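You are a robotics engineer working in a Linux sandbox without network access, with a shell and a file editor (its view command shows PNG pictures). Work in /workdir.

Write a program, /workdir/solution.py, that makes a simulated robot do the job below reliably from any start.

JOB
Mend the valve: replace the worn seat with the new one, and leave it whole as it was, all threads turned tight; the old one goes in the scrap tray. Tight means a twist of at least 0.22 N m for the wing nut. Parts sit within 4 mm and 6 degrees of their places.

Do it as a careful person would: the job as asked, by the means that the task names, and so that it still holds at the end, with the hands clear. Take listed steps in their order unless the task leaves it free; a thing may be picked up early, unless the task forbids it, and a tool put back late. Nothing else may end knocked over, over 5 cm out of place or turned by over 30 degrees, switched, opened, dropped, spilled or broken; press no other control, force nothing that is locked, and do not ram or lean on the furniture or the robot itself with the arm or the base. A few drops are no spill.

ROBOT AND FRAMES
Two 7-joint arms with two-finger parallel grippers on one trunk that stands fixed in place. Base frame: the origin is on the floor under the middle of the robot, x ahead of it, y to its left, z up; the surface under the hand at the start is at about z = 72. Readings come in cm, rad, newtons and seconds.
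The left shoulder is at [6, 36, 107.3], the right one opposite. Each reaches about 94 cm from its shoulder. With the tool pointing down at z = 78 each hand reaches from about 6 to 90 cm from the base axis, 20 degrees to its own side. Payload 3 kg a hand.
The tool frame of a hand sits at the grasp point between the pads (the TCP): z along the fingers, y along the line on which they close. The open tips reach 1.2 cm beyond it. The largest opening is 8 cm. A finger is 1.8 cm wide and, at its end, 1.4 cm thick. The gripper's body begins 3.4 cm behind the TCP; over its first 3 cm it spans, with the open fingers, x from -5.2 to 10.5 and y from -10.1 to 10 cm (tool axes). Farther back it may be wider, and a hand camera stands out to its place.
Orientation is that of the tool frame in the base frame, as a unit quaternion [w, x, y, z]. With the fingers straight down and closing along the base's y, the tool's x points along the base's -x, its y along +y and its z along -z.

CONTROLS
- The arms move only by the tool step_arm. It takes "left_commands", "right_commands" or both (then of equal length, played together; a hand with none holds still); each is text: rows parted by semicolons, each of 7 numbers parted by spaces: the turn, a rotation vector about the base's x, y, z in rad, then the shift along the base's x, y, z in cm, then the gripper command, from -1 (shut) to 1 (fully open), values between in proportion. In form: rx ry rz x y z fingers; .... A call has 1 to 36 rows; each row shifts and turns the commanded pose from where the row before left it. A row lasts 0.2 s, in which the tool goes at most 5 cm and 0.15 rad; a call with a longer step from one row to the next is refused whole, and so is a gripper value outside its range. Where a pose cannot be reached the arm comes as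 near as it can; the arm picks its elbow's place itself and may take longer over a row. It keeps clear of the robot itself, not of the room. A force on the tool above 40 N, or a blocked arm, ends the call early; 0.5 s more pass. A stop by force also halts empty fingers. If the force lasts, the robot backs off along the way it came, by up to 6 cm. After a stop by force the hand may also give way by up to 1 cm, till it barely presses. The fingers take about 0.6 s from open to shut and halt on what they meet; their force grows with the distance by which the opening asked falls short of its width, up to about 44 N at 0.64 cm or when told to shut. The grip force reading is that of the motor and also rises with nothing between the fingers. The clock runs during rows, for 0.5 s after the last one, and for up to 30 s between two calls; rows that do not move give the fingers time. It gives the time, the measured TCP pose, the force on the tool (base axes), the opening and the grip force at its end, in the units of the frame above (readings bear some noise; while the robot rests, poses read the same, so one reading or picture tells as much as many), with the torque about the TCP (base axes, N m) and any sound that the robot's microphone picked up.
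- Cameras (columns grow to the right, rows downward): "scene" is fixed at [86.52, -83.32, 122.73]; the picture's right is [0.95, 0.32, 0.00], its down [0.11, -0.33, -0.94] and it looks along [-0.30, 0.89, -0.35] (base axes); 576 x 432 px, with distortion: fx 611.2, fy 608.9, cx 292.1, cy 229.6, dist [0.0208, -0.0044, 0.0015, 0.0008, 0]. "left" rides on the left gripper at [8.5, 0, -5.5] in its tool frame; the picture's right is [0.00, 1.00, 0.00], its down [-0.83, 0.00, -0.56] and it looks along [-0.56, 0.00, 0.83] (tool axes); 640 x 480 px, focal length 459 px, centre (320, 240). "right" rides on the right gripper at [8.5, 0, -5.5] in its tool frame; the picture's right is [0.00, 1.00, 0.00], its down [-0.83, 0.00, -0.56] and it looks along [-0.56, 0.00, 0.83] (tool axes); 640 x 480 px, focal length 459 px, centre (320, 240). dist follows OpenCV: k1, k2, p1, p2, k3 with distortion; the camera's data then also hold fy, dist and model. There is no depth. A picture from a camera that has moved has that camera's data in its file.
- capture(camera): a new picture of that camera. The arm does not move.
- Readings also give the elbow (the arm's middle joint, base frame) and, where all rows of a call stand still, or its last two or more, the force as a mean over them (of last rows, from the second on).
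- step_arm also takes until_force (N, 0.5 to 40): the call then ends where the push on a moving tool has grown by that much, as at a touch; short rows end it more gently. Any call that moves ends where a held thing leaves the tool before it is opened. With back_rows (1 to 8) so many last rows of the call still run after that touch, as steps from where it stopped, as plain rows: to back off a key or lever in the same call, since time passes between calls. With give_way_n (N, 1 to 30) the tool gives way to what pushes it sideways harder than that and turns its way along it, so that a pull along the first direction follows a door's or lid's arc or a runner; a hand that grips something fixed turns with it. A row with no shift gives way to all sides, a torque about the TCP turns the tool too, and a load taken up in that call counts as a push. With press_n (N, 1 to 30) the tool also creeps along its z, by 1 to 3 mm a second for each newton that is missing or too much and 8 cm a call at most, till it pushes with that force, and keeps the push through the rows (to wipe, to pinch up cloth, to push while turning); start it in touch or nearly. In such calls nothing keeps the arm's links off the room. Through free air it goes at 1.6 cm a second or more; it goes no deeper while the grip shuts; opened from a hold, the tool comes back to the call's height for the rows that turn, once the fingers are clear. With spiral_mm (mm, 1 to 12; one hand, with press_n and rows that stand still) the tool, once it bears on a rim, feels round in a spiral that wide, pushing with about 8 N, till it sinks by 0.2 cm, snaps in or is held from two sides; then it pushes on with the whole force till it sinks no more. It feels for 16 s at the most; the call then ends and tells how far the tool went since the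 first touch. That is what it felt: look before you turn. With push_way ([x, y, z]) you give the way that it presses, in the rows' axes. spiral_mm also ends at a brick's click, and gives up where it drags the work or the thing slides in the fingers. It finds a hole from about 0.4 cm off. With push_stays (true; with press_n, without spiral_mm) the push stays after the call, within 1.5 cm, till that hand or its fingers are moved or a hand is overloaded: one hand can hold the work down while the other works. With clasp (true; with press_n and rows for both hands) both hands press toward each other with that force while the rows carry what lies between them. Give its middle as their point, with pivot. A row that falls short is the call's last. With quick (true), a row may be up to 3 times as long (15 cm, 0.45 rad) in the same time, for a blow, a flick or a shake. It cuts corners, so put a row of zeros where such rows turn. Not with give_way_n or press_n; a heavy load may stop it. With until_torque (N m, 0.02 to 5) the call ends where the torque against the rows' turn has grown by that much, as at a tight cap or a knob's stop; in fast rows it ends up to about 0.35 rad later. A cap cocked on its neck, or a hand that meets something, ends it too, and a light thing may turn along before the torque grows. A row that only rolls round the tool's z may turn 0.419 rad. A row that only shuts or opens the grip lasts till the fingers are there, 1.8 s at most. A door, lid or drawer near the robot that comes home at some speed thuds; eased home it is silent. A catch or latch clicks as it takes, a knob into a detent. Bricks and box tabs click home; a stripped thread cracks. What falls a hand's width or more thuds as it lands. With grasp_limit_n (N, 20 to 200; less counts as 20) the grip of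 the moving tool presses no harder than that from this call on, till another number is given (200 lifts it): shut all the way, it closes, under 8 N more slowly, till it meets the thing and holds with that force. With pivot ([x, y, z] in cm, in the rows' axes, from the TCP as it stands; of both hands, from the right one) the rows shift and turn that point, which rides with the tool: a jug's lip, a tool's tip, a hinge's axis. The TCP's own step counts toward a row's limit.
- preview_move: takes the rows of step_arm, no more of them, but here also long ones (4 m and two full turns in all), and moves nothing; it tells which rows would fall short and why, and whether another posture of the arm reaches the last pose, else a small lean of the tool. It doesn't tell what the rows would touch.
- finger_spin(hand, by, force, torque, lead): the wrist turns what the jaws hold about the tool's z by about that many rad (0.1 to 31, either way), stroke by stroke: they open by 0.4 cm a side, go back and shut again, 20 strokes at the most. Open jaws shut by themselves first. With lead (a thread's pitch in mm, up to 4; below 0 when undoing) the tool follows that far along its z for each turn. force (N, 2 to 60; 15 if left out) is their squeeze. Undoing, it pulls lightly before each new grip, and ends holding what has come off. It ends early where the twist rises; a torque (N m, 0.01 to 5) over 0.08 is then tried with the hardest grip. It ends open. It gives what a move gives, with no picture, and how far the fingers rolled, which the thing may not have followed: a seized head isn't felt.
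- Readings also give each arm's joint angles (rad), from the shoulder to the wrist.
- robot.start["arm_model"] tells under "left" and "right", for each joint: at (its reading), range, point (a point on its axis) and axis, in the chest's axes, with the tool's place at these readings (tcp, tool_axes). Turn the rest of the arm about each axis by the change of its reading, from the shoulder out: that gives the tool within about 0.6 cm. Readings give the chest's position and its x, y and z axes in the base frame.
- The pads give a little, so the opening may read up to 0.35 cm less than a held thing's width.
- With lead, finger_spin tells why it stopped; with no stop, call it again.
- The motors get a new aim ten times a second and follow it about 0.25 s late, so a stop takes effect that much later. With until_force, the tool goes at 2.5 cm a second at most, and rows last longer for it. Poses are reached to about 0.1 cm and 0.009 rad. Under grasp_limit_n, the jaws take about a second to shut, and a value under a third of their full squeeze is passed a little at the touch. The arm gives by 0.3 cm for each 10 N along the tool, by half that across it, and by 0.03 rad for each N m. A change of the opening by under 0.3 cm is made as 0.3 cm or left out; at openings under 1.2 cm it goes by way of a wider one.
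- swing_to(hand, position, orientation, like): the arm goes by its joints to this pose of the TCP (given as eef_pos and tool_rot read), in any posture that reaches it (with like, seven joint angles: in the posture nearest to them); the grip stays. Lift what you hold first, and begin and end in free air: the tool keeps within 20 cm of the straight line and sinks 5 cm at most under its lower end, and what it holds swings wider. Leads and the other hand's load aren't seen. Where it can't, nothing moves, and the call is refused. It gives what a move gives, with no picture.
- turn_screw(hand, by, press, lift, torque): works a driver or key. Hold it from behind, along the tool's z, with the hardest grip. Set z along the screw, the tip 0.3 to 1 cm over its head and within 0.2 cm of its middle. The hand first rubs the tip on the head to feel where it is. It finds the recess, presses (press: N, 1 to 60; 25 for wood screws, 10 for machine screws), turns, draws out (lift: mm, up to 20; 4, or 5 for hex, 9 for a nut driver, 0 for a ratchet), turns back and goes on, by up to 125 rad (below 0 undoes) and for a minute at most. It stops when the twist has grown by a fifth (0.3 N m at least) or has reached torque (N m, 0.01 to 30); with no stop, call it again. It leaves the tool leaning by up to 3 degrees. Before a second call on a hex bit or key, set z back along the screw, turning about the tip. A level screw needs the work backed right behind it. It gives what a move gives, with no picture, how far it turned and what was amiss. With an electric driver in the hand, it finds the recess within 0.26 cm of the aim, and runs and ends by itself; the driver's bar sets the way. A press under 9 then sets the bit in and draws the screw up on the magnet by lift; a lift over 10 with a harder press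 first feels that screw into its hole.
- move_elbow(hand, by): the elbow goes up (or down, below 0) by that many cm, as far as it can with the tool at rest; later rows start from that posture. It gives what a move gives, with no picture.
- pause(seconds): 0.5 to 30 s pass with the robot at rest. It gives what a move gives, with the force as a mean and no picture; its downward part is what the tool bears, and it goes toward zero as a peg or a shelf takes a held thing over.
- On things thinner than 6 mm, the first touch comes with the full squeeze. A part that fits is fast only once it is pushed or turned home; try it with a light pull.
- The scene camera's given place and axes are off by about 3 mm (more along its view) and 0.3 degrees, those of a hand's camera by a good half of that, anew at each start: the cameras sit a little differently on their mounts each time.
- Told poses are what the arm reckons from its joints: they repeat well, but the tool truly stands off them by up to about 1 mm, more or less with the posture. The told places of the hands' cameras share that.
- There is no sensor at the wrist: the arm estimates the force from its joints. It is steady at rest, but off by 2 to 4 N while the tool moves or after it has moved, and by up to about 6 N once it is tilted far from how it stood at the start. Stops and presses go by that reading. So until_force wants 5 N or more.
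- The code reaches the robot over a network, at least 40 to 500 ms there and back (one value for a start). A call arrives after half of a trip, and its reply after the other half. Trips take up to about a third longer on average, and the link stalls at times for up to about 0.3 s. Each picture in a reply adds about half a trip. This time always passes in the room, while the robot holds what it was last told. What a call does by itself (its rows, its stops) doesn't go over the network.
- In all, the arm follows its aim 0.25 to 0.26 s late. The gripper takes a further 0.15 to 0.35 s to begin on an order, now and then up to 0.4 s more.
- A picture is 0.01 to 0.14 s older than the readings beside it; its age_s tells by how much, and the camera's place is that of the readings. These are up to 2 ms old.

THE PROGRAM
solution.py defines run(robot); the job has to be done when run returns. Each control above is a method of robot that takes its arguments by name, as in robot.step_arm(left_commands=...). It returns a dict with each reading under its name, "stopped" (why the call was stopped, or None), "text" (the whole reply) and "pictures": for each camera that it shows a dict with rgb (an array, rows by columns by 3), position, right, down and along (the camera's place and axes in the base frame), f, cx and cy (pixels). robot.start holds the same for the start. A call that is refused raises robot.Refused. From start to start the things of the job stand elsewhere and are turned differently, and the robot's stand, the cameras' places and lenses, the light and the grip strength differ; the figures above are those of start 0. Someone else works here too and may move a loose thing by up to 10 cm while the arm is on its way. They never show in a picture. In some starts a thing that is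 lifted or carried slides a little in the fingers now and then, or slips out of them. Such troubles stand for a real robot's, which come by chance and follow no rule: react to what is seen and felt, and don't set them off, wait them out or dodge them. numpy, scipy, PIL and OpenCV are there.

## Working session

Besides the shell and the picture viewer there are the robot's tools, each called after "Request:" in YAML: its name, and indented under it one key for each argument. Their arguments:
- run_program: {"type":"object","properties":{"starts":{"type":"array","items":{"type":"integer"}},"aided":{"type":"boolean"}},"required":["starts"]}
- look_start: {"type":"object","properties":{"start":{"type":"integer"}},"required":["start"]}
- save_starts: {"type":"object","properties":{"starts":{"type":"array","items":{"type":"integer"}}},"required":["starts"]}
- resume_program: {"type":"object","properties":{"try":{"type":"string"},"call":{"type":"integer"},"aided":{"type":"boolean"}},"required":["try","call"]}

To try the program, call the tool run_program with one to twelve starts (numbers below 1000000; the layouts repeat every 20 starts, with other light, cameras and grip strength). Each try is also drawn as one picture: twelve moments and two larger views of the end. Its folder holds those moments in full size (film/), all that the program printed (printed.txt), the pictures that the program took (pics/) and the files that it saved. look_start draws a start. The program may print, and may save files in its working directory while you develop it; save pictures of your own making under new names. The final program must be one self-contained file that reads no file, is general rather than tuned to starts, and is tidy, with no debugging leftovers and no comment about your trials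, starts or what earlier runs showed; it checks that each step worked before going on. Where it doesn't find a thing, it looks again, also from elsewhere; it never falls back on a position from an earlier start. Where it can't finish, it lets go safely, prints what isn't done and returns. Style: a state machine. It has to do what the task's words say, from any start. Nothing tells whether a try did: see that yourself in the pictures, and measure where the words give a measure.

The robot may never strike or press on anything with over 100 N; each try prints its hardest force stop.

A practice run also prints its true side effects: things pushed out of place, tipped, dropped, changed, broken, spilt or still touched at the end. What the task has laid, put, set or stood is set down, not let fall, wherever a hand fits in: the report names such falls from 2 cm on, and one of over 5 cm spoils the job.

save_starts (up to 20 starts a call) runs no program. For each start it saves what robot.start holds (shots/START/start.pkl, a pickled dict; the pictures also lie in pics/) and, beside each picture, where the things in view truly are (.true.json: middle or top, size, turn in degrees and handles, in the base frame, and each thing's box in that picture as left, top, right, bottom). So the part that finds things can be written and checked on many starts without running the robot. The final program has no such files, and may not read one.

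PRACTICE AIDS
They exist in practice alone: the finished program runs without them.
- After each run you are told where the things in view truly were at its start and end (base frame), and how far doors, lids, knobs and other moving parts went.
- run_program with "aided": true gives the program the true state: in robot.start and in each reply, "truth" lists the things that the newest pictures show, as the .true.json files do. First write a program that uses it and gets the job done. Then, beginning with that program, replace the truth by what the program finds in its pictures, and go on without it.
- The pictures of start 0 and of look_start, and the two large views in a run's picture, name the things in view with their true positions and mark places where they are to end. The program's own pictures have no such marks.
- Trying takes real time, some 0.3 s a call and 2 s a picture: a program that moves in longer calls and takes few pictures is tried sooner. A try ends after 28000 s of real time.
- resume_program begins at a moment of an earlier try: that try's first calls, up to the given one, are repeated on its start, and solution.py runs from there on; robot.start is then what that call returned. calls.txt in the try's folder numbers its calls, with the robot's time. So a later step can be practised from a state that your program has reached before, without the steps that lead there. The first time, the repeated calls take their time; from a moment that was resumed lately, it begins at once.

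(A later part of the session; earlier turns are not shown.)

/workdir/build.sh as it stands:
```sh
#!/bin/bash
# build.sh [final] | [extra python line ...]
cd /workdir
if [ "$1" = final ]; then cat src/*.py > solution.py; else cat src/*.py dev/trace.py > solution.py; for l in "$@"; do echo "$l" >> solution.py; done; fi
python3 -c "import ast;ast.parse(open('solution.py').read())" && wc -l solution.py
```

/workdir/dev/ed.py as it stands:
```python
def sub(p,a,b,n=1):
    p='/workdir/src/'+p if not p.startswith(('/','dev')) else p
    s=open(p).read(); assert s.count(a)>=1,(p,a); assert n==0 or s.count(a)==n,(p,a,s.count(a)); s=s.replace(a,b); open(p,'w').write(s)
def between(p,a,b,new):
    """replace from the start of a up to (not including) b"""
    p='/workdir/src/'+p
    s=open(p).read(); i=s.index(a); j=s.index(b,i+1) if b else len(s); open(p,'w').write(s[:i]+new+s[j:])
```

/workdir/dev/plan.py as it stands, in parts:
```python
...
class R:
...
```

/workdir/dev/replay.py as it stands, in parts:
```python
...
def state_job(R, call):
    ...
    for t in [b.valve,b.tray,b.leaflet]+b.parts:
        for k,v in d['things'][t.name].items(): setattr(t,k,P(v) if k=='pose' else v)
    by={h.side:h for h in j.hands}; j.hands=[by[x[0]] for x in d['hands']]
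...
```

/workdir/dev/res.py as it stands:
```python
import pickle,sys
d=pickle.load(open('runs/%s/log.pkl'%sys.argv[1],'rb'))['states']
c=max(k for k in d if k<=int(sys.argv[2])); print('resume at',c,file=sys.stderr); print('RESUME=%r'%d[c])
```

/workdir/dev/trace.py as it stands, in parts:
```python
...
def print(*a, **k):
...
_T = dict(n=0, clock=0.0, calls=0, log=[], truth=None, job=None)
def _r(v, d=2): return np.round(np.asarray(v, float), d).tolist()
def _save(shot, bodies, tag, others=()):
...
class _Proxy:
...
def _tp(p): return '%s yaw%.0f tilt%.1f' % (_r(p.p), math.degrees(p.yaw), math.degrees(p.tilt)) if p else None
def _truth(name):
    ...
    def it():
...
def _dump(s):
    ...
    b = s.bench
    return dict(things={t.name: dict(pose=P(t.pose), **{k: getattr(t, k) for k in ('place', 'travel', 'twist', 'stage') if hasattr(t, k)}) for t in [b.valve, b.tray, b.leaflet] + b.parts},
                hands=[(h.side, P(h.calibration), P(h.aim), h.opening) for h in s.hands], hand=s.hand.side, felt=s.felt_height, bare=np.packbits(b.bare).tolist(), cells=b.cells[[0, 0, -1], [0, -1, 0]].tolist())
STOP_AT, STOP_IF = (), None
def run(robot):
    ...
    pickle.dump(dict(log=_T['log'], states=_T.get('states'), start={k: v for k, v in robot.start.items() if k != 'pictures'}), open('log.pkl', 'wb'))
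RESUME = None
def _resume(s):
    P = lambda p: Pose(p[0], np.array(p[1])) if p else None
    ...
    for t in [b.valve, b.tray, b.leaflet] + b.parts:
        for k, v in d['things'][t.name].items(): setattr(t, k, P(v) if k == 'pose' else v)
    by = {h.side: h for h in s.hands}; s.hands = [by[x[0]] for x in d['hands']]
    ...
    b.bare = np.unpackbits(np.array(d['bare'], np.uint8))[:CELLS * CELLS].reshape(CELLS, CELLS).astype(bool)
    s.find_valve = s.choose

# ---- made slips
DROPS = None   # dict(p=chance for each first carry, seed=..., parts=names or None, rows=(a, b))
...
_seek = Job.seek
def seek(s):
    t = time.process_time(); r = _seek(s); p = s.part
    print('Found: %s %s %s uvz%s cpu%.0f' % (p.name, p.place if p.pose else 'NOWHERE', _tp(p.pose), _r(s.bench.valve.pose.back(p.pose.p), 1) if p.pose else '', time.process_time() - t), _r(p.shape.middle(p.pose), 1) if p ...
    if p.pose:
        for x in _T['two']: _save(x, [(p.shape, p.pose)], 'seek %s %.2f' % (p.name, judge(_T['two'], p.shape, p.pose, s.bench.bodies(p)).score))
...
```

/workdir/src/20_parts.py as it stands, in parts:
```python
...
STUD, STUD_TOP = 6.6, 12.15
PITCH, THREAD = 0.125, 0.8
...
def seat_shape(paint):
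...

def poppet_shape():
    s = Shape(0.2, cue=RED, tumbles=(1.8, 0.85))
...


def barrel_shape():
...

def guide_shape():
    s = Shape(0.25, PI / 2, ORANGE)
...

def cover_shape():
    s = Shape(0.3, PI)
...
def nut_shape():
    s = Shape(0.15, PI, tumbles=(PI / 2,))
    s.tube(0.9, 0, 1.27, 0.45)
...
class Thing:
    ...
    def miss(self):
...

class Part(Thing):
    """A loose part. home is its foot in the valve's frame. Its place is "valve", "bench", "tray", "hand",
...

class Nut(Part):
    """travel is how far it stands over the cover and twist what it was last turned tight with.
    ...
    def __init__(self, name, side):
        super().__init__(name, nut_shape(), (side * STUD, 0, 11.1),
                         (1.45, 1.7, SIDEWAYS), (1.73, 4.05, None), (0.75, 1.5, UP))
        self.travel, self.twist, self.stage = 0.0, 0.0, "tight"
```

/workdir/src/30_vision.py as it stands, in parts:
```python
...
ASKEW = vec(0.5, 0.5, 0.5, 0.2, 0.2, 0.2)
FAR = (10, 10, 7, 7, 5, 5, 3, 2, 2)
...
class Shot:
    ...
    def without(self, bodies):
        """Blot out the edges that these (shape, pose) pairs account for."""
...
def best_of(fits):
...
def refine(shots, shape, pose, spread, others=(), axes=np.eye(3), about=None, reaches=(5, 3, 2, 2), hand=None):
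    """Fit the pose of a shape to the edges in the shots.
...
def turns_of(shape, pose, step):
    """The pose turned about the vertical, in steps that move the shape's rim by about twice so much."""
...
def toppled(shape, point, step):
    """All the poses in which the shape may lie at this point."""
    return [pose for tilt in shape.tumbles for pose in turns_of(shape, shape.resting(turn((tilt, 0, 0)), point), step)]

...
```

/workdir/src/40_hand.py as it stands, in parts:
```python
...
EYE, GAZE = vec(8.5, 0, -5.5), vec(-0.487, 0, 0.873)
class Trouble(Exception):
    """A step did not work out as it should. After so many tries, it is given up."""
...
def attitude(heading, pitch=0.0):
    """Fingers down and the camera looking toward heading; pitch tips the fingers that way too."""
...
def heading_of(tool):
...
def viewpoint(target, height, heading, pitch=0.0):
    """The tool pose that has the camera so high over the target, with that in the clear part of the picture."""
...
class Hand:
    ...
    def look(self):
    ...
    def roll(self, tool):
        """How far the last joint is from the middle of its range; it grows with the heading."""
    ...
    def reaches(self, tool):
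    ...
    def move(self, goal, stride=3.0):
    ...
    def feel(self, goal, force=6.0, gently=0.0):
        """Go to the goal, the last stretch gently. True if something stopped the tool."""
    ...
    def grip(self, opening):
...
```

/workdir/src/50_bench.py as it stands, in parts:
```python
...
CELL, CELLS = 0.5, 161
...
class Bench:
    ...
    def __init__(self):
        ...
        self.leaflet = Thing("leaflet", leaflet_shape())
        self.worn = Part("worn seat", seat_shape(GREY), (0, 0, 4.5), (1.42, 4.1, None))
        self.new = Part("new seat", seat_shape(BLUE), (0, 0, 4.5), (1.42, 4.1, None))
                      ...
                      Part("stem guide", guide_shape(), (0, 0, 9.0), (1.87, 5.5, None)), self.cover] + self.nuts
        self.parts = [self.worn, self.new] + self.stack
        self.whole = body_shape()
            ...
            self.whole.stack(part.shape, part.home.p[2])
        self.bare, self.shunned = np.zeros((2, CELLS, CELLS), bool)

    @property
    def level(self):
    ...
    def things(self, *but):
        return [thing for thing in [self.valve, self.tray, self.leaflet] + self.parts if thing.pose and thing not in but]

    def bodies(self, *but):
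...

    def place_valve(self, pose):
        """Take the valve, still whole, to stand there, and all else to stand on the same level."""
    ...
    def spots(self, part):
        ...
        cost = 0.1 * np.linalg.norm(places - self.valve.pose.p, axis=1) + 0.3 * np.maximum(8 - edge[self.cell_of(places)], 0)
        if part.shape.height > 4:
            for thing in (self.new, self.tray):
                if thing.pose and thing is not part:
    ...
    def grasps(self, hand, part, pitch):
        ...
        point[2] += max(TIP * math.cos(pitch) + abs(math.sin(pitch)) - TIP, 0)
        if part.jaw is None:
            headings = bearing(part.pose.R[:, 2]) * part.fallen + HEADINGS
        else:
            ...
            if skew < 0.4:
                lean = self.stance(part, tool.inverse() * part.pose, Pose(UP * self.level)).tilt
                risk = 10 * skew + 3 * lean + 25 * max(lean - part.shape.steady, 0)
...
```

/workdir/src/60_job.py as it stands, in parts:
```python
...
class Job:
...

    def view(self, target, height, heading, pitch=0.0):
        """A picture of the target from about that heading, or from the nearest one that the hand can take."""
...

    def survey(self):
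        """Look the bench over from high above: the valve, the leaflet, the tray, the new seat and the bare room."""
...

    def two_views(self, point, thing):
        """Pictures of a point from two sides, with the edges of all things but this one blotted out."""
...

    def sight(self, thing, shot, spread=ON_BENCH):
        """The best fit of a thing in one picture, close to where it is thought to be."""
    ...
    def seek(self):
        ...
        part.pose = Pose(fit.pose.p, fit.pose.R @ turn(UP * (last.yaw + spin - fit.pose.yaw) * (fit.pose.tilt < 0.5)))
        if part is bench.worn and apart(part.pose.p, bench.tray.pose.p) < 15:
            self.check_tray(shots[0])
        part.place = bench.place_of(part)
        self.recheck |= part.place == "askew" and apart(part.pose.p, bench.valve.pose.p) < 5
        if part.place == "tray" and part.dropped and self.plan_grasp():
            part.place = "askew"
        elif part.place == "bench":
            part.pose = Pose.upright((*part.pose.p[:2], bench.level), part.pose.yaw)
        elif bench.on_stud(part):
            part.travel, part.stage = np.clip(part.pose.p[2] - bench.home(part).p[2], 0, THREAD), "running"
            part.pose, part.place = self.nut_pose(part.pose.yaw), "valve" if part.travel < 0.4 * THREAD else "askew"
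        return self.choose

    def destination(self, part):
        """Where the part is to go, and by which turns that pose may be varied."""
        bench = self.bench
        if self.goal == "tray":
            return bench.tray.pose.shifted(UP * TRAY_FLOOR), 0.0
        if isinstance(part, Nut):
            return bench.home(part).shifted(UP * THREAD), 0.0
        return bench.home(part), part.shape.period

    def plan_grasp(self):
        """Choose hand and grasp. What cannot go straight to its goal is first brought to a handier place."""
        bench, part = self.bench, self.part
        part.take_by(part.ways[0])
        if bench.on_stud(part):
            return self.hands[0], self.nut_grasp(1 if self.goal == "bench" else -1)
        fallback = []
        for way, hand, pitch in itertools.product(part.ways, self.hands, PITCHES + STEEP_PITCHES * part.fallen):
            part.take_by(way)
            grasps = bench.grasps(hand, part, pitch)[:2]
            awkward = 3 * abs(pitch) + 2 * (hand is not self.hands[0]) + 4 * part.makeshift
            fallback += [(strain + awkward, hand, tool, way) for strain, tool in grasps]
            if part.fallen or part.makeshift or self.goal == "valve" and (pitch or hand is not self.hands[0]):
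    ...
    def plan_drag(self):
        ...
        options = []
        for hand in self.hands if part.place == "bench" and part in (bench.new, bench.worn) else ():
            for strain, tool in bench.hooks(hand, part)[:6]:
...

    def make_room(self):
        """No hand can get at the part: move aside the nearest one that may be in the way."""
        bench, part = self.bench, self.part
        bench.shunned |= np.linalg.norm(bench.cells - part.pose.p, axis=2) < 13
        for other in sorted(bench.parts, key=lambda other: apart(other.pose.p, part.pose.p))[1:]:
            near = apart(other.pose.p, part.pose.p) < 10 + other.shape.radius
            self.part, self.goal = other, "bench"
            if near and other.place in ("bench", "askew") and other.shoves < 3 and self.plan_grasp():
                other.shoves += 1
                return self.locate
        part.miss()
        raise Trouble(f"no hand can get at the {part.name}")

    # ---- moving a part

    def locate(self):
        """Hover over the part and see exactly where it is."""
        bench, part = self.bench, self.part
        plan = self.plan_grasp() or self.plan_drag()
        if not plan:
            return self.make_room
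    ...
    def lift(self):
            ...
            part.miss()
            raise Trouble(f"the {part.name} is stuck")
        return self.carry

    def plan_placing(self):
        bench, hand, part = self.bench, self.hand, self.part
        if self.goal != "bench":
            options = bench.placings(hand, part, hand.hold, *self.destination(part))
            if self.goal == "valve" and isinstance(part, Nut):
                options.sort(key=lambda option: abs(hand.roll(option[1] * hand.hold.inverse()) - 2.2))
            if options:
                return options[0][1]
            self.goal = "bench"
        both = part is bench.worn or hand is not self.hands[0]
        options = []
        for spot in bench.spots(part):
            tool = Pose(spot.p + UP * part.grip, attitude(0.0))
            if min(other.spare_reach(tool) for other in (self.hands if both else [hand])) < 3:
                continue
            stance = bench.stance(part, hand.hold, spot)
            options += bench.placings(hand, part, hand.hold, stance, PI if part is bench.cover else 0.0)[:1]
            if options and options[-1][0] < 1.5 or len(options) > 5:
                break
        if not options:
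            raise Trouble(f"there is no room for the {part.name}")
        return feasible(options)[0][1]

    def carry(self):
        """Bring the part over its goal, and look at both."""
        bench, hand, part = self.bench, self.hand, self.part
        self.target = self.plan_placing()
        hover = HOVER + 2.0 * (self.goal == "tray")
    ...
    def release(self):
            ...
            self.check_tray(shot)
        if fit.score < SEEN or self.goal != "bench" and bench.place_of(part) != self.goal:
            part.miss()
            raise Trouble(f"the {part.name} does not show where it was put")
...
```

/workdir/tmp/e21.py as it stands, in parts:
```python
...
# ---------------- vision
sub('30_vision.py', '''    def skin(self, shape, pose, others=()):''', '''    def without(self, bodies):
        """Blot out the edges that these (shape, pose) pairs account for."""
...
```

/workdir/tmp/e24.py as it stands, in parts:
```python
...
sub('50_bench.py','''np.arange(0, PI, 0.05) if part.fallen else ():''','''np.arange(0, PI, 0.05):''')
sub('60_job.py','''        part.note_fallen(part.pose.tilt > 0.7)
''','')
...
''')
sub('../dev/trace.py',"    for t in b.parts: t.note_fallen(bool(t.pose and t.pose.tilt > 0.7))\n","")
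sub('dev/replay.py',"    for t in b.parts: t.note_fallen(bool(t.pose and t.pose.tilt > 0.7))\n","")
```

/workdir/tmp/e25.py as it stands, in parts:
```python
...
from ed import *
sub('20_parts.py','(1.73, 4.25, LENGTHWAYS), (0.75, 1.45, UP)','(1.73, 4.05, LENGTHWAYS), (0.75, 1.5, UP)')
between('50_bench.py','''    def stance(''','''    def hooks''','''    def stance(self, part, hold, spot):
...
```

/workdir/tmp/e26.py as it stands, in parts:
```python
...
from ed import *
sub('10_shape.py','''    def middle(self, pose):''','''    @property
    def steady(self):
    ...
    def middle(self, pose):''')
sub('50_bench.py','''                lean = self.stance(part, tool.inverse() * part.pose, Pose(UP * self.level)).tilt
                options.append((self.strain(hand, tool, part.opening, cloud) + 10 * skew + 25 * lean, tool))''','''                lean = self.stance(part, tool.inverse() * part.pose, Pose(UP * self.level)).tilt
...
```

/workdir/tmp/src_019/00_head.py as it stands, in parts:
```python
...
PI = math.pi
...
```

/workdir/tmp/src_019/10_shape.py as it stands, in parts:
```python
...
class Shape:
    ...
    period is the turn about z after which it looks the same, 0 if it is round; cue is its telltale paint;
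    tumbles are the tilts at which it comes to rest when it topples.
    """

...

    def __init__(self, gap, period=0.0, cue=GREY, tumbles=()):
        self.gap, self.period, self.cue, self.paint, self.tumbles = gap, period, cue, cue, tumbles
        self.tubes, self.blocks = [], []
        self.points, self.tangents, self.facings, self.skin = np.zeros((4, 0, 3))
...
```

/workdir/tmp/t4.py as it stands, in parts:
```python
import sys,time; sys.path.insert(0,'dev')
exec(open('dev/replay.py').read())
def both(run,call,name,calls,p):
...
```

View /workdir/tmp/m.jpg

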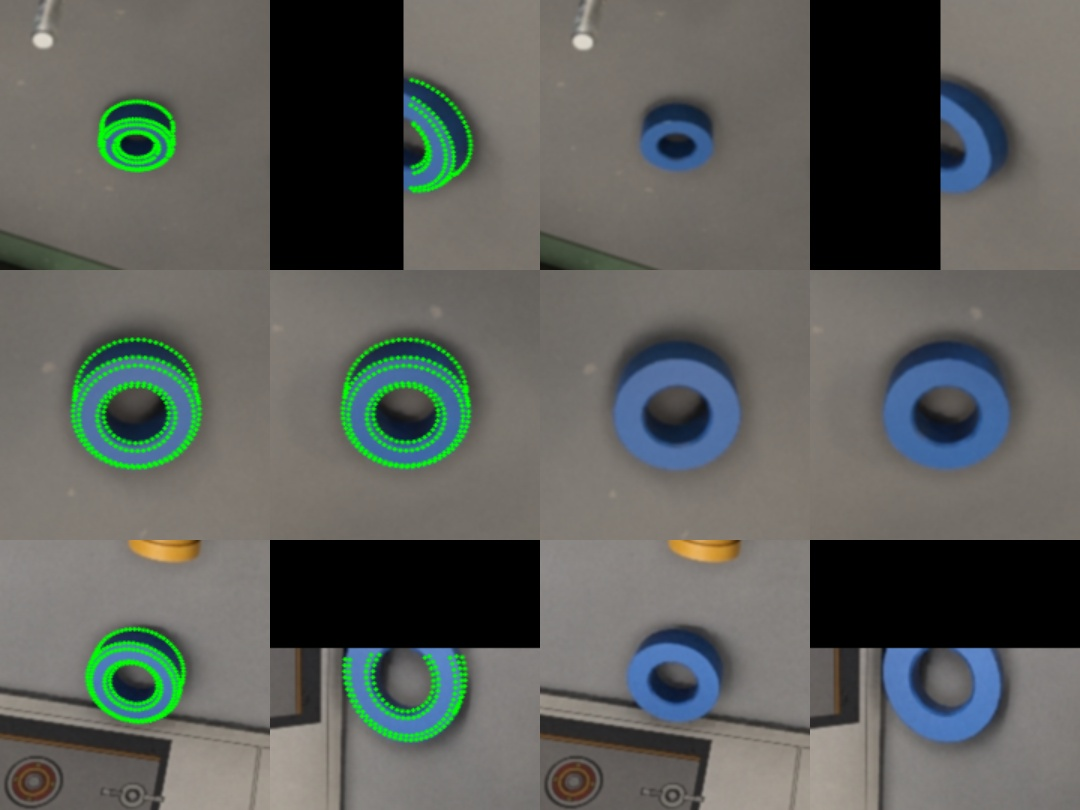

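```bash
cd /workdir && cp -r src tmp/src_021 && python3 - <<'E'
import sys; sys.path.insert(0,'dev')
from ed import *
# --- shapes
sub('10_shape.py', """    tumbles are the tilts at which it comes to rest when it topples.
""", """    tumbles are the tilts at which it comes to rest when it topples, and rolls the turns about z that go with them.
""")
sub('10_shape.py', """cue=GREY, tumbles=()):
        self.gap, self.period, self.cue, self.paint, self.tumbles = gap, period, cue, cue, tumbles
""", """cue=GREY, tumbles=(), rolls=(0.0,)):
        self.gap, self.period, self.cue, self.paint = gap, period, cue, cue
        self.tumbles, self.rolls = tumbles, rolls
""")
sub('20_parts.py', "s = Shape(0.15, PI, tumbles=(PI / 2,))", "s = Shape(0.15, PI, tumbles=(PI / 2,), rolls=(-0.31, 0.31))")
sub('30_vision.py', "    return [pose for tilt in shape.tumbles for pose in turns_of(shape, shape.resting(turn((tilt, 0, 0)), point), step)]",
"""    slants = [turn((tilt, 0, 0)) @ turn(UP * roll) for tilt in shape.tumbles for roll in shape.rolls]
    return [pose for R in slants for pose in turns_of(shape, shape.resting(R, point), step)]""")
sub('20_parts.py', "def poppet_shape():", '''def flipped_seat_shape():
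    s = Shape(0.2, cue=BLUE)
    s.tube(1.9, 0, 0.2, 1.29, limbs=False)
    s.tube(2.1, 0.2, 1.6, 1.09)
    for r, z in ((2.1, 0.2), (2.1, 1.6), (1.09, 1.6)):
        s.circle(r, z)
    return s


def poppet_shape():''')
between('20_parts.py', "def guide_shape():", "def cover_shape():", '''def guide_shape(flipped=False):
    s = Shape(0.25, PI / 2, ORANGE)
    for out in ring(4):
        for side in (-0.15, 0.15):
            s.line(*(r * out + side * np.cross(UP, out) + (1.6 if flipped else 1.3) * UP for r in (1.1, 1.6)))
    for r, bore, *ends in ((2.15, 1.61, 0, 0.5), (2.8, 1.61, 0.5, 1.3), (1.1, 0.76, 0.5, 2.1)):
        s.tube(r, *sorted(2.1 - z if flipped else z for z in ends), bore, limbs=r == 2.8)
    for r, z in (((2.8, 0.8), (2.8, 1.6), (2.15, 2.1), (1.61, 2.1), (1.1, 1.6), (0.76, 1.6)) if flipped else
                 ((2.8, 0.5), (2.8, 1.3), (1.61, 1.3), (1.1, 2.1), (0.76, 2.1))):
        s.circle(r, z)
    return s


''')
between('20_parts.py', "class Part(Thing):", "class Nut(Part):", '''class Way(collections.namedtuple("Way", "grip width jaw play", defaults=(None, 0.4))):
    """A way to take a part: the height of the grip over its foot, the width that the pads meet there, the line on
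    which the jaws close (None: any across its axis), and by how much they may be off that line."""


class Part(Thing):
    """A loose part. home is its foot in the valve's frame. Its place is "valve", "bench", "tray", "hand",
    or "askew", which is anywhere and anyhow else.

    Only the first of the ways to take it serves to fit it. If it can land upside down, it has a second shape for that.
    """

    def __init__(self, name, shapes, home, *ways):
        super().__init__(name, shapes[0])
        self.shapes, self.home, self.ways = shapes, Pose(home), ways
        self.place, self.misses, self.shoves, self.dropped = "valve", 0, 0, False
        self.take_by(ways[0])

    def take_by(self, way):
        self.grip, self.width, self.jaw, self.play = way
        self.opening = way.width + 1.4 + 4 * (way.play - 0.4)
        self.makeshift = way is not self.ways[0]

    @property
    def fallen(self):
        return self.pose.tilt > 0.7

    @property
    def flipped(self):
        return self.shape is not self.shapes[0]

    def other_way_up(self):
        """Go over to the other shape, with the pose that leaves the part where it is."""
        self.shape = self.shapes[not self.flipped]
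        self.pose = self.pose * Pose(UP * self.shape.height, turn(LENGTHWAYS * PI))


''')
sub('20_parts.py', """nut_shape(), (side * STUD, 0, 11.1),
                         (1.45, 1.7, SIDEWAYS), (1.73, 4.05, None), (0.75, 1.5, UP))""", """[nut_shape()], (side * STUD, 0, 11.1),
                         Way(1.45, 1.7, SIDEWAYS), Way(1.73, 4.05), Way(0.75, 1.5, UP), Way(0.9, 1.5, UP, 1.0))""")
between('50_bench.py', '        self.worn = Part(', '        self.parts = [', '''        self.worn = Part("worn seat", [seat_shape(GREY)], (0, 0, 4.5), Way(1.42, 4.1))
        self.new = Part("new seat", [seat_shape(BLUE), flipped_seat_shape()], (0, 0, 4.5), Way(1.42, 4.1))
        self.new.place = "bench"
        self.cover = Part("cover", [cover_shape()], (0, 0, 10.3), Way(3.5, 3.5, LENGTHWAYS), Way(3.5, 3.5))
        self.nuts = [Nut("first wing nut", -1), Nut("second wing nut", 1)]
        self.stack = [Part("poppet", [poppet_shape()], (0, 0, 5.3), Way(4.6, 1.15), Way(2.9, 1.15), Way(1.1, 3.35),
                           Way(3.2, 6.35, UP), Way(4.2, 1.15, None, 0.8)),
                      Part("barrel", [barrel_shape()], (0, 0, 4.5), Way(4.6, 5.5), Way(2.5, 4.95, UP)),
                      Part("stem guide", [guide_shape(), guide_shape(flipped=True)], (0, 0, 9.0), Way(1.87, 5.5)),
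                      self.cover] + self.nuts
''')
sub('50_bench.py', "        self.bare, self.shunned = np.zeros((2, CELLS, CELLS), bool)\n", "        self.bare, self.shunned = np.zeros((2, CELLS, CELLS), bool)\n        self.ignored = []\n")
sub('50_bench.py', "        return [thing for thing in [self.valve, self.tray, self.leaflet] + self.parts if thing.pose and thing not in but]",
 "        return [thing for thing in [self.valve, self.tray, self.leaflet] + self.parts\n                if thing.pose and thing not in [*but, *self.ignored]]")
between('50_bench.py', "        if part.jaw is None:\n            headings", "                lean = self.stance(", '''        line = part.pose.R @ (UP if part.jaw is None else part.jaw)
        any_heading = part.jaw is None or part.makeshift
        options = []
        for heading in bearing(line) + (HEADINGS if any_heading else vec(PI / 2, -PI / 2)):
            tool = Pose(point, attitude(heading, pitch))
            skew = (math.asin if part.jaw is None else math.acos)(min(abs(tool.R[:, 1] @ line), 1))
            if skew < part.play:
''')
sub('50_bench.py', """        if part.shape.height > 4:
""", """        cost += 0.06 * np.linalg.norm(places - part.pose.p, axis=1)
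        if part.shape.height > 4:
""")
# --- job
between('60_job.py', "    def view(self", "    def survey(", '''    def vantages(self, target, height, heading, pitch=0.0):
        """Tool poses from which the hand can look at the target, those nearest to what is asked first."""
        for more, lean, spin in itertools.product((0, 6, 12), (pitch, 0.2, -0.45), sorted(wrap(HEADINGS), key=abs)):
            tool = viewpoint(target, height + more, heading + spin, lean)
            if self.hand.reaches(tool) and self.bench.room_along(self.hand, [tool], 8.0) > 1.5:
                yield tool

    def look_from(self, tool):
        if tool:
            self.bench.travel(self.hand, tool, 8.0)
        return self.hand.look()

    def view(self, *asked):
        return self.look_from(next(self.vantages(*asked), None))

''')
between('60_job.py', "    def two_views(self", "    def sight(", '''    def two_views(self, point, thing, height=20):
        """Pictures of a point from two sides that have it in plain view, with the edges of all other things blotted out."""
        hand, others, marks = self.hand, self.bench.bodies(thing), point + 1.5 * ring(6)
        options = [(99.0, hand.aim, UP)]
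        for tool in self.vantages(point, height, heading_of(hand.aim)):
            eye = tool(EYE)
            hidden = np.any([shape.hides(pose.back(marks), pose.back(eye)) for shape, pose in others], 0).mean()
            effort = 0.08 * (eye - point)[2] + 0.15 * abs(hand.roll(tool) - hand.roll(hand.aim)) + PI - tool.tilt
            options.append((4 * hidden + effort, tool, unit(eye - point)))
        _, first, ray = feasible(options)[0]
        _, second = feasible((cost + 5 * max(0.65 - np.linalg.norm(other - ray), 0), tool) for cost, tool, other in options)[0]
        return [self.look_from(tool).without(others) for tool in (first, second)]

''')
between('60_job.py', "        if part is bench.worn and apart(part.pose.p, bench.tray.pose.p) < 15:", "    def destination(", '''        if part is bench.worn and apart(part.pose.p, bench.tray.pose.p) < 15:
            self.check_tray(shots[0])
        return self.tell_sides if len(part.shapes) > 1 else self.size_up

    def tell_sides(self):
        """See from close by which way up the part lies."""
        part, others = self.part, self.bench.bodies(self.part)
        if part.pose.tilt > PI / 2:
            part.other_way_up()
        shots = self.two_views(part.shape.middle(part.pose), part, 16)
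        fits = [best_of(refine(shots, shape, pose, ASKEW, others, reaches=FAR) for pose in turns_of(shape, part.pose, 0.4))
                for shape in part.shapes]
        fit = best_of(fits)
        if fit.score < SEEN:
            part.miss()
            raise Trouble(f"the {part.name} is not where it seemed to be")
        part.shape, part.pose = part.shapes[fits.index(fit)], fit.pose
        return self.size_up

    def size_up(self):
        """Say where a part that was found again now is. What fell into the tray or beside the valve is taken up anew."""
        bench, part = self.bench, self.part
        part.place = bench.place_of(part)
        self.recheck |= part.place == "askew" and apart(part.pose.p, bench.valve.pose.p) < 5
        if part.place == "bench":
            part.pose = Pose.upright((*part.pose.p[:2], bench.level), part.pose.yaw)
        if bench.on_stud(part):
            part.travel, part.stage = np.clip(part.pose.p[2] - bench.home(part).p[2], 0, THREAD), "running"
            part.pose, part.place = self.nut_pose(part.pose.yaw), "valve" if part.travel < 0.4 * THREAD else "askew"
        elif part.flipped or part.dropped and (part.place == "tray" and self.plan_grasp() or bench.crowds_valve(part)):
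            part.place = "askew"
        return self.choose

''')
sub('50_bench.py', "    def place_valve(self", '''    def crowds_valve(self, part):
        """Whether the part stands on the bench so close to the valve that building it up would wall the part in."""
        u, v, _ = np.abs(self.valve.pose.back(part.pose.p))
        return part.place == "bench" and math.hypot(max(u - 8, 0), max(v - 3, 0)) < 7

    def place_valve(self''')
sub('60_job.py', 'if part.place == "bench" and part in (bench.new, bench.worn) else ():', 'if part in (bench.new, bench.worn) and bench.place_of(part) == "bench" else ():')
between('60_job.py', "    def make_room(self):", "    # ---- moving a part", '''    def make_room(self):
        """No hand can get at the part: move aside what stands in the way, or take the valve down further."""
        bench, part = self.bench, self.part
        bench.shunned |= np.linalg.norm(bench.cells - part.pose.p, axis=2) < 13
        loose = bench.ignored = [other for other in bench.parts if other is not part and other.place != "tray" and other.shoves < 3]
        plan = self.plan_grasp()
        bench.ignored = []
        hindering = [other for other in loose if plan and bench.strain(*plan, part.opening, other.pose(other.shape.skin)) == math.inf]
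        if not hindering:
            part.miss()
            raise Trouble(f"no hand can get at the {part.name}")
        if hindering[-1].place == "valve":
            hindering = [other for other in bench.parts if other.place == "valve"]
        if part.place == "bench":
            part.place = "askew"
        self.part, self.goal = hindering[-1], "bench"
        self.part.shoves += 1
        return self.locate

''')
sub('60_job.py', """            raise Trouble(f"the {part.name} is stuck")
        return self.carry
""", '''            raise Trouble(f"the {part.name} is stuck")
        return self.turn_over if part.flipped else self.carry

    def turn_over(self):
        """Pass the part to the other hand, fingertips to fingertips, which brings it the right way up."""
        bench, part, giver = self.bench, self.part, self.hand
        taker = self.hands[giver is self.hands[0]]
        middle = vec(giver.shoulder[0] + 42, 0, bench.level + 32)
        try:
            for hand, gap in ((giver, 0), (taker, 9)):
                heading = -PI / 4 if hand.side == "right" else 3 * PI / 4
                tool = Pose(middle - SIDEWAYS * hand.mirror * gap, turn(LENGTHWAYS * hand.mirror * PI / 2) @ attitude(heading))
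                bench.travel(hand, tool, None if hand.part else 8.0)
            self.check_hold(giver.look())
            tool = Pose(part.pose(UP * (part.shape.height - part.grip)), taker.aim.R)
            taker.move(tool.shifted(-3.5 * tool.R[:, 2]))
            if not taker.feel(tool, 12.0):
                taker.grip(0.0)
            if abs(taker.width - part.width) > 0.3:
                raise Trouble(f"the other hand did not get the {part.name}")
            part.other_way_up()
            giver.part, self.hand = None, taker
            taker.part, taker.hold = part, taker.pose.inverse() * part.pose
        finally:
            idle = giver if self.hand is taker else taker
            idle.grip(8.0)
            idle.move(idle.aim.shifted(-9 * idle.aim.R[:, 2]))
            self.park(idle)
        return self.carry
''')
sub('60_job.py', """        if fit.score < SEEN or self.goal != "bench" and bench.place_of(part) != self.goal:
""", """        if fit.score < SEEN or part.flipped or self.goal != "bench" and bench.place_of(part) != self.goal:
""")
sub('../dev/trace.py', "STOP_AT, STOP_IF = (), None", """_sides = Job.tell_sides
def tell_sides(s):
    p = s.part; r = _sides(s); o = s.bench.bodies(p)
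    sc = [best_of(refine(_T['two'], shape, pose, ASKEW, o, reaches=FAR) for pose in turns_of(shape, p.pose, 0.4)).score for shape in p.shapes]
    print('Sides: %s up %.2f down %.2f' % (p.name, *sc), _truth(p.name))
    for x in _T['two']: _save(x, [], 'sides')
    return r
Job.tell_sides = tell_sides
_size = Job.size_up
def size_up(s):
    r = _size(s); p = s.part
    print('Found: %s %s%s %s uvz%s cpu%.0f' % (p.name, p.place, ' FLIPPED' * p.flipped, _tp(p.pose), _r(s.bench.valve.pose.back(p.pose.p), 1), time.process_time() - _T['t0']), _r(p.shape.middle(p.pose), 1), _truth(p.name))
    return r
Job.size_up = size_up
STOP_AT, STOP_IF = (), None""")
sub('../dev/trace.py', """    t = time.process_time(); r = _seek(s); p = s.part
    print('Found: %s %s %s uvz%s cpu%.0f' % (p.name, p.place if p.pose else 'NOWHERE', _tp(p.pose), _r(s.bench.valve.pose.back(p.pose.p), 1) if p.pose else '', time.process_time() - t), _r(p.shape.middle(p.pose), 1) if p.pose else '', _truth(p.name))
""", """    _T['t0'] = time.process_time(); r = _seek(s); p = s.part
""")
sub('../dev/trace.py', "('place', 'travel', 'twist', 'stage')", "('place', 'travel', 'twist', 'stage', 'dropped', 'last_seen') if k != 'last_seen'")
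sub('../dev/trace.py', "t.name: dict(pose=P(t.pose), **", "t.name: dict(pose=P(t.pose), last_seen=P(t.last_seen), **")
sub('../dev/trace.py', "setattr(t, k, P(v) if k == 'pose' else v)", "setattr(t, k, P(v) if k in ('pose', 'last_seen') else v)")
sub('dev/replay.py', "setattr(t,k,P(v) if k=='pose' else v)", "setattr(t,k,P(v) if k in ('pose','last_seen') else v)")
sub('../dev/trace.py', "    s.find_valve = s.choose\n", "    s.find_valve = s.choose\n    for name in MISS: [p for p in b.parts if p.name == name][0].miss()\n")
sub('../dev/trace.py', "RESUME = None\n", "RESUME, MISS = None, ()\n")
E
grep -n "^== c2[5-9][0-9] .*choose" runs/021_start2/trace.txt | head; python3 dev/plan.py 1 0 7 9 2>&1 | tail -20
```

```text
352:== c251 t497 choose barrel valve
371:== c263 t522 choose stem guide valve
378:== c267 t526 choose stem guide valve
402:== c284 t555 choose stem guide valve
0 2s 
7 10s new seat>nearer[l p-0.50 c1.6 uv[0, 0]]
9 3s 
```

```bash
cd /workdir && ./build.sh "$(python3 dev/res.py 021_start2 267)" "MISS=('stem guide',)" "STOP_IF=lambda s,st: s.part is s.bench.cover or _T['calls']>90"
```

```text
2220 solution.pyresume at 267
```

Request:
resume_program:
  try: "021_start2"
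  call: 267
  aided: true

```text
start 2: the program ran to its end; ended at 624 s after 49 calls; force stops 0; side effects: none; picture: runs/022_start2/film.png
truly, at the start (base frame, cm): new seat middle [55.7, -16.2, 72.8], turned -113.0 degrees; valve barrel middle [70.6, -11.2, 79.0], turned -45.0 degrees; stem guide middle [70.6, -11.2, 82.0], turned -45.0 degrees; outlet cover middle [70.6, -11.2, 84.9], turned -45.0 degrees; wing nut middle [66.0, -6.6, 84.3], turned -45.0 degrees; wing nut middle [75.3, -15.9, 84.3], turned -45.0 degrees; scrap top [49.8, 4.0, 72.4], turned -56.0 degrees; scrap tray middle [49.8, 4.0, 73.2], turned -56.0 degrees
truly, at the end (base frame, cm): valve poppet middle [70.7, -11.2, 80.5], turned -47.0 degrees; valve barrel middle [70.6, -11.2, 79.0], turned 74.0 degrees; stem guide middle [70.6, -11.2, 82.0], turned -46.0 degrees; outlet cover middle [76.7, -35.5, 74.6], turned -15.0 degrees; wing nut middle [80.9, -27.1, 73.2], turned -27.0 degrees; wing nut middle [65.1, -26.2, 73.2], turned -95.0 degrees; worn seat middle [49.8, 4.3, 73.2], turned -66.0 degrees; scrap top [49.8, 4.0, 72.4], turned -56.0 degrees; leaflet middle [92.8, 0.9, 85.3], turned -58.0 degrees; scrap tray middle [49.8, 4.0, 73.2], turned -56.0 degrees
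cpu 4 s, clock 623, calls 49, troubles 0 [c49]
```

```bash
cd /workdir && d=$(ls -d runs/* | tail -1); echo $d; cut -c1-200 $d/trace.txt | sed -n 1,70p
```

```text
runs/022_start2
== c0 t0 choose  
== c0 t0 seek stem guide 
      c1 t528 r n3  p[72.19,-1.73,88.27] err[0.01,-0.02,0.06] roll0.53 w8.00 F[-2,0,-1] M-0.07
      c3 t531 r n12  p[74.21,1.48,88.17] err[0.02,0.02,-0.04] roll2.07 w8.00 F[-3,1,2] M-0.16
    search c4 1 shots 0.70 [71.57,0.95,72.03] yaw61 tilt0.0
    seek score 0.70
== c4 t531 tell_sides stem guide 
      c5 t533 r n2  p[72.05,0.97,83.85] err[0.05,0.04,0.02] roll2.06 w8.00 F[-1,3,1] M0.01
      c7 t536 r n12  p[71.66,0.49,83.86] err[-0.02,0.07,0.03] roll0.50 w8.00 F[-1,2,-1] M-0.15
Sides: stem guide up 0.69 down 0.82 [([71.5,0.8,73.0],-31.0,180)]
== c8 t536 size_up stem guide 
Found: stem guide askew FLIPPED [71.63,0.81,72.02] yaw-119 tilt0.0 uvz[-7.8,9.1,0.0] cpu3 [71.6,0.8,73.1] [([71.5,0.8,73.0],-31.0,180)]
== c8 t536 choose stem guide 
== c8 t536 locate stem guide bench
      c9 t541 r n10  p[71.74,0.89,80.88] err[0.11,0.08,-0.01] roll-0.77 w6.90 F[-1,1,2] M0.03
    sight c10 stem guide 0.79 [71.58,0.84,72.0] yaw-119 tilt0.7 d[-0.05,0.03,-0.02] [([71.5,0.8,73.0],-31.0,180)]
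      c11 t542 r n1  p[71.59,0.9,80.84] err[0.01,0.06,-0.03] roll-0.77 w6.90 F[0,1,1] M0.07
== c11 t542 grasp stem guide bench
      c12 t545 r n15 f8 p[71.6,0.86,73.82] err[0.02,0.02,-0.05] roll-0.77 w6.90 F[-3,1,2] M-0.02
      c13 t547 r n2  p[71.59,0.87,73.81] err[0.01,0.03,-0.06] roll-0.77 w5.57 F[-3,2,1] M0.09
== c13 t547 lift stem guide bench
      c14 t549 r n6 f30 p[71.54,0.9,76.28] err[-0.04,0.06,-0.09] roll-0.77 w5.57 F[-2,1,-2] M-0.01
== c14 t549 turn_over stem guide bench
      c15 t555 r n27  p[47.95,0.13,103.98] err[-0.07,0.13,-0.04] roll-1.49 w5.57 F[2,1,0] M0.16 pitch-0.78 joints[-1.0,0.7,1.5,2.4,1.6,0.7,-0.3] j7roll0.48
      c16 t562 l n35  p[48.08,9.09,103.94] err[0.06,0.09,-0.08] roll3.06 w8.00 F[-1,3,1] M0.36 pitch-0.79 joints[0.0,0.0,0.1,2.5,1.7,1.5,1.4] j7roll2.16
    hold c17 stem guide 0.70 [-0.13,-0.04,1.72] d[-0.15,-0.04,-0.09] rot[-0.2,-0.2,1.7] [([47.9,0.8,103.9],180.0,90)]
      c18 t564 l n2  p[47.98,5.11,103.9] err[-0.03,-0.01,0.05] roll3.06 w8.00 F[0,3,3] M0.15 pitch-0.78 joints[0.1,0.1,0.2,2.5,1.8,1.4,1.4] j7roll2.15
      c19 t566 l n8 f12 p[48.0,1.6,103.88] err[-0.02,-0.02,0.03] roll3.06 w8.00 F[0,3,2] M0.14 pitch-0.78 joints[0.1,0.1,0.2,2.4,1.9,1.4,1.4] j7roll2.15
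      c20 t568 l n2  p[47.94,1.58,103.97] err[-0.08,-0.04,0.12] roll3.06 w5.57 F[0,4,3] M0.04 pitch-0.78 joints[0.1,0.1,0.2,2.4,1.9,1.4,1.4] j7roll2.15
      c21 t569 r n2  p[48.0,0.1,103.92] err[0.02,0.04,-0.08] roll-1.49 w7.97 F[0,0,4] M0.05 pitch-0.78 joints[-1.0,0.7,1.5,2.4,1.6,0.7,-0.3] j7roll0.48
      c22 t570 r n3  p[48.01,-8.89,103.96] err[0.05,0.04,-0.05] roll-1.49 w7.97 F[0,1,4] M-0.08 pitch-0.78 joints[-1.3,0.7,1.6,2.5,1.4,0.9,-0.2] j7roll0.60
      c23 t573 r n13  p[40.04,-35.97,109.93] err[0.02,0.03,-0.09] roll-0.79 w7.97 F[-1,3,1] M-0.02
== c23 t573 carry stem guide bench
      c24 t580 l n29  p[63.95,13.14,80.94] err[0.12,-0.17,0.09] roll2.02 w5.57 F[0,2,0] M0.00
    hold c25 stem guide 0.54 [0.02,0.09,1.78] d[0.05,0.24,-0.05] rot[-1.4,1.5,-3.8] [([64.0,13.2,80.2],20.0,1)]
    clutter 0
      c26 t581 l n1  p[64.06,13.16,80.77] err[0.08,-0.02,-0.03] roll1.96 w5.57 F[0,2,1] M-0.05
== c26 t581 set_down stem guide bench
      c27 t586 l n28 f6 p[64.08,13.12,73.86] err[0.09,-0.06,-0.0] roll1.97 w5.57 F[1,-1,3] M-0.06 STOP
== c27 t586 release stem guide bench
      c28 t587 l n2  p[64.04,13.14,73.86] err[0.05,-0.04,-0.0] roll1.96 w6.87 F[1,0,3] M0.01
      c29 t589 l n5 f15 p[64.05,13.18,75.81] err[0.06,-0.0,-0.05] roll1.96 w6.87 F[1,1,2] M0.00
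      c30 t590 l n2  p[64.04,13.13,80.82] err[0.05,-0.05,-0.04] roll1.96 w6.87 F[0,0,1] M-0.12
    sight c31 stem guide 0.86 [64.09,13.37,71.97] yaw109 tilt0.0 d[0.05,0.19,-0.04] [([64.2,13.2,73.0],17.0,0)]
== c31 t590 choose stem guide bench
== c31 t590 locate stem guide valve
      c32 t594 l n15  p[40.04,35.97,110.01] err[0.02,-0.03,-0.01] roll0.78 w6.87 F[-2,0,1] M-0.02
      c33 t599 r n21  p[64.15,13.43,80.71] err[0.06,0.06,-0.13] roll-0.66 w6.87 F[-3,1,2] M-0.03
    sight c34 stem guide 0.85 [64.26,13.32,71.99] yaw109 tilt0.0 d[0.17,-0.04,0.02] [([64.2,13.2,73.0],17.0,0)]
      c35 t600 r n1  p[64.34,13.33,80.78] err[0.08,0.01,-0.08] roll-0.66 w6.87 F[-1,2,1] M0.05
== c35 t600 grasp stem guide valve
      c36 t603 r n15 f8 p[64.35,13.3,73.87] err[0.09,-0.02,0.01] roll-0.65 w6.87 F[-2,1,2] M0.00
      c37 t605 r n2  p[64.35,13.32,73.89] err[0.09,-0.0,0.03] roll-0.65 w5.57 F[-3,1,3] M-0.02
== c37 t605 lift stem guide valve
      c38 t607 r n6 f30 p[64.3,13.34,76.4] err[0.04,0.02,0.04] roll-0.65 w5.57 F[-1,2,-3] M-0.06
== c38 t607 carry stem guide valve
      c39 t610 r n14  p[70.85,-11.12,89.97] err[0.11,0.05,0.05] roll-1.43 w5.57 F[-2,1,0] M0.02
    hold c40 stem guide 0.84 [0.08,0.02,1.83] d[0.02,0.02,-0.07] rot[0.4,0.3,0.5] [([70.7,-11.2,89.1],-47.0,1)]
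      c41 t611 r n1  p[70.76,-11.24,89.87] err[0.01,-0.04,0.03] roll-1.43 w5.57 F[0,2,-1] M0.09
== c41 t611 fit stem guide valve
      c42 t613 r n8 f8 p[70.76,-11.24,85.99] err[0.01,-0.04,-0.05] roll-1.42 w5.57 F[-1,4,1] M0.06
      c43 t617 r n17 f6 p[70.76,-11.21,82.85] err[0.01,-0.01,-0.0] roll-1.42 w5.57 F[0,2,2] M-0.03 STOP
      c44 t619 r n5  p[70.76,-11.21,82.85] err[0.01,-0.01,0.36] roll-1.42 w5.57 F[-2,2,8] M-0.03
      c45 t620 r n1  p[70.76,-11.21,82.85] err[0.01,-0.01,0.0] roll-1.42 w5.57 F[0,2,2] M-0.01
== c45 t620 release stem guide valve
      c46 t621 r n2  p[70.77,-11.21,82.85] err[0.02,-0.01,0.0] roll-1.41 w6.87 F[-2,2,1] M0.06
      c47 t622 r n5 f15 p[70.75,-11.17,84.86] err[0.0,0.03,0.01] roll-1.42 w6.87 F[-3,0,-2] M-0.04
      c48 t623 r n2  p[70.77,-11.23,89.85] err[0.02,-0.03,0.0] roll-1.41 w6.87 F[-2,1,-1] M-0.11
    sight c49 stem guide 0.81 [70.69,-11.06,81.01] yaw45 tilt0.1 d[-0.01,0.11,-0.01] [([70.6,-11.2,82.0],-46.0,0)]
== c49 t623 choose stem guide valve
```

```bash
cd /workdir && python3 - <<'E'
import sys; sys.path.insert(0,'dev')
from ed import *
sub('60_job.py', '''                heading = -PI / 4 if hand.side == "right" else 3 * PI / 4
                tool = Pose(middle - SIDEWAYS * hand.mirror * gap, turn(LENGTHWAYS * hand.mirror * PI / 2) @ attitude(heading))
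                bench.travel(hand, tool, None if hand.part else 8.0)
''', '''                R = turn(LENGTHWAYS * hand.mirror * PI / 2) @ attitude(PI / 4 - 0.5 * hand.mirror)
                bench.travel(hand, Pose(middle - gap * R[:, 2], R), None if hand.part else 8.0)
''')
E
cat > tmp/flip.py <<'E'
def STOP_IF(s, st):
    b = s.bench; p = b.new
    if st.__name__ == 'choose' and p.pose and p.place == 'bench':
        n = _T['flip'] = _T.get('flip', 0) + 1
        if n == 1: p.miss()
        if n == 2: p.shape = p.shapes[1]; p.place = 'askew'
        if n in (3, 4): p.miss()
        return n >= 5
    return _T['calls'] > 170
E
./build.sh "$(cat tmp/flip.py)"
```

```text
2225 solution.py
```

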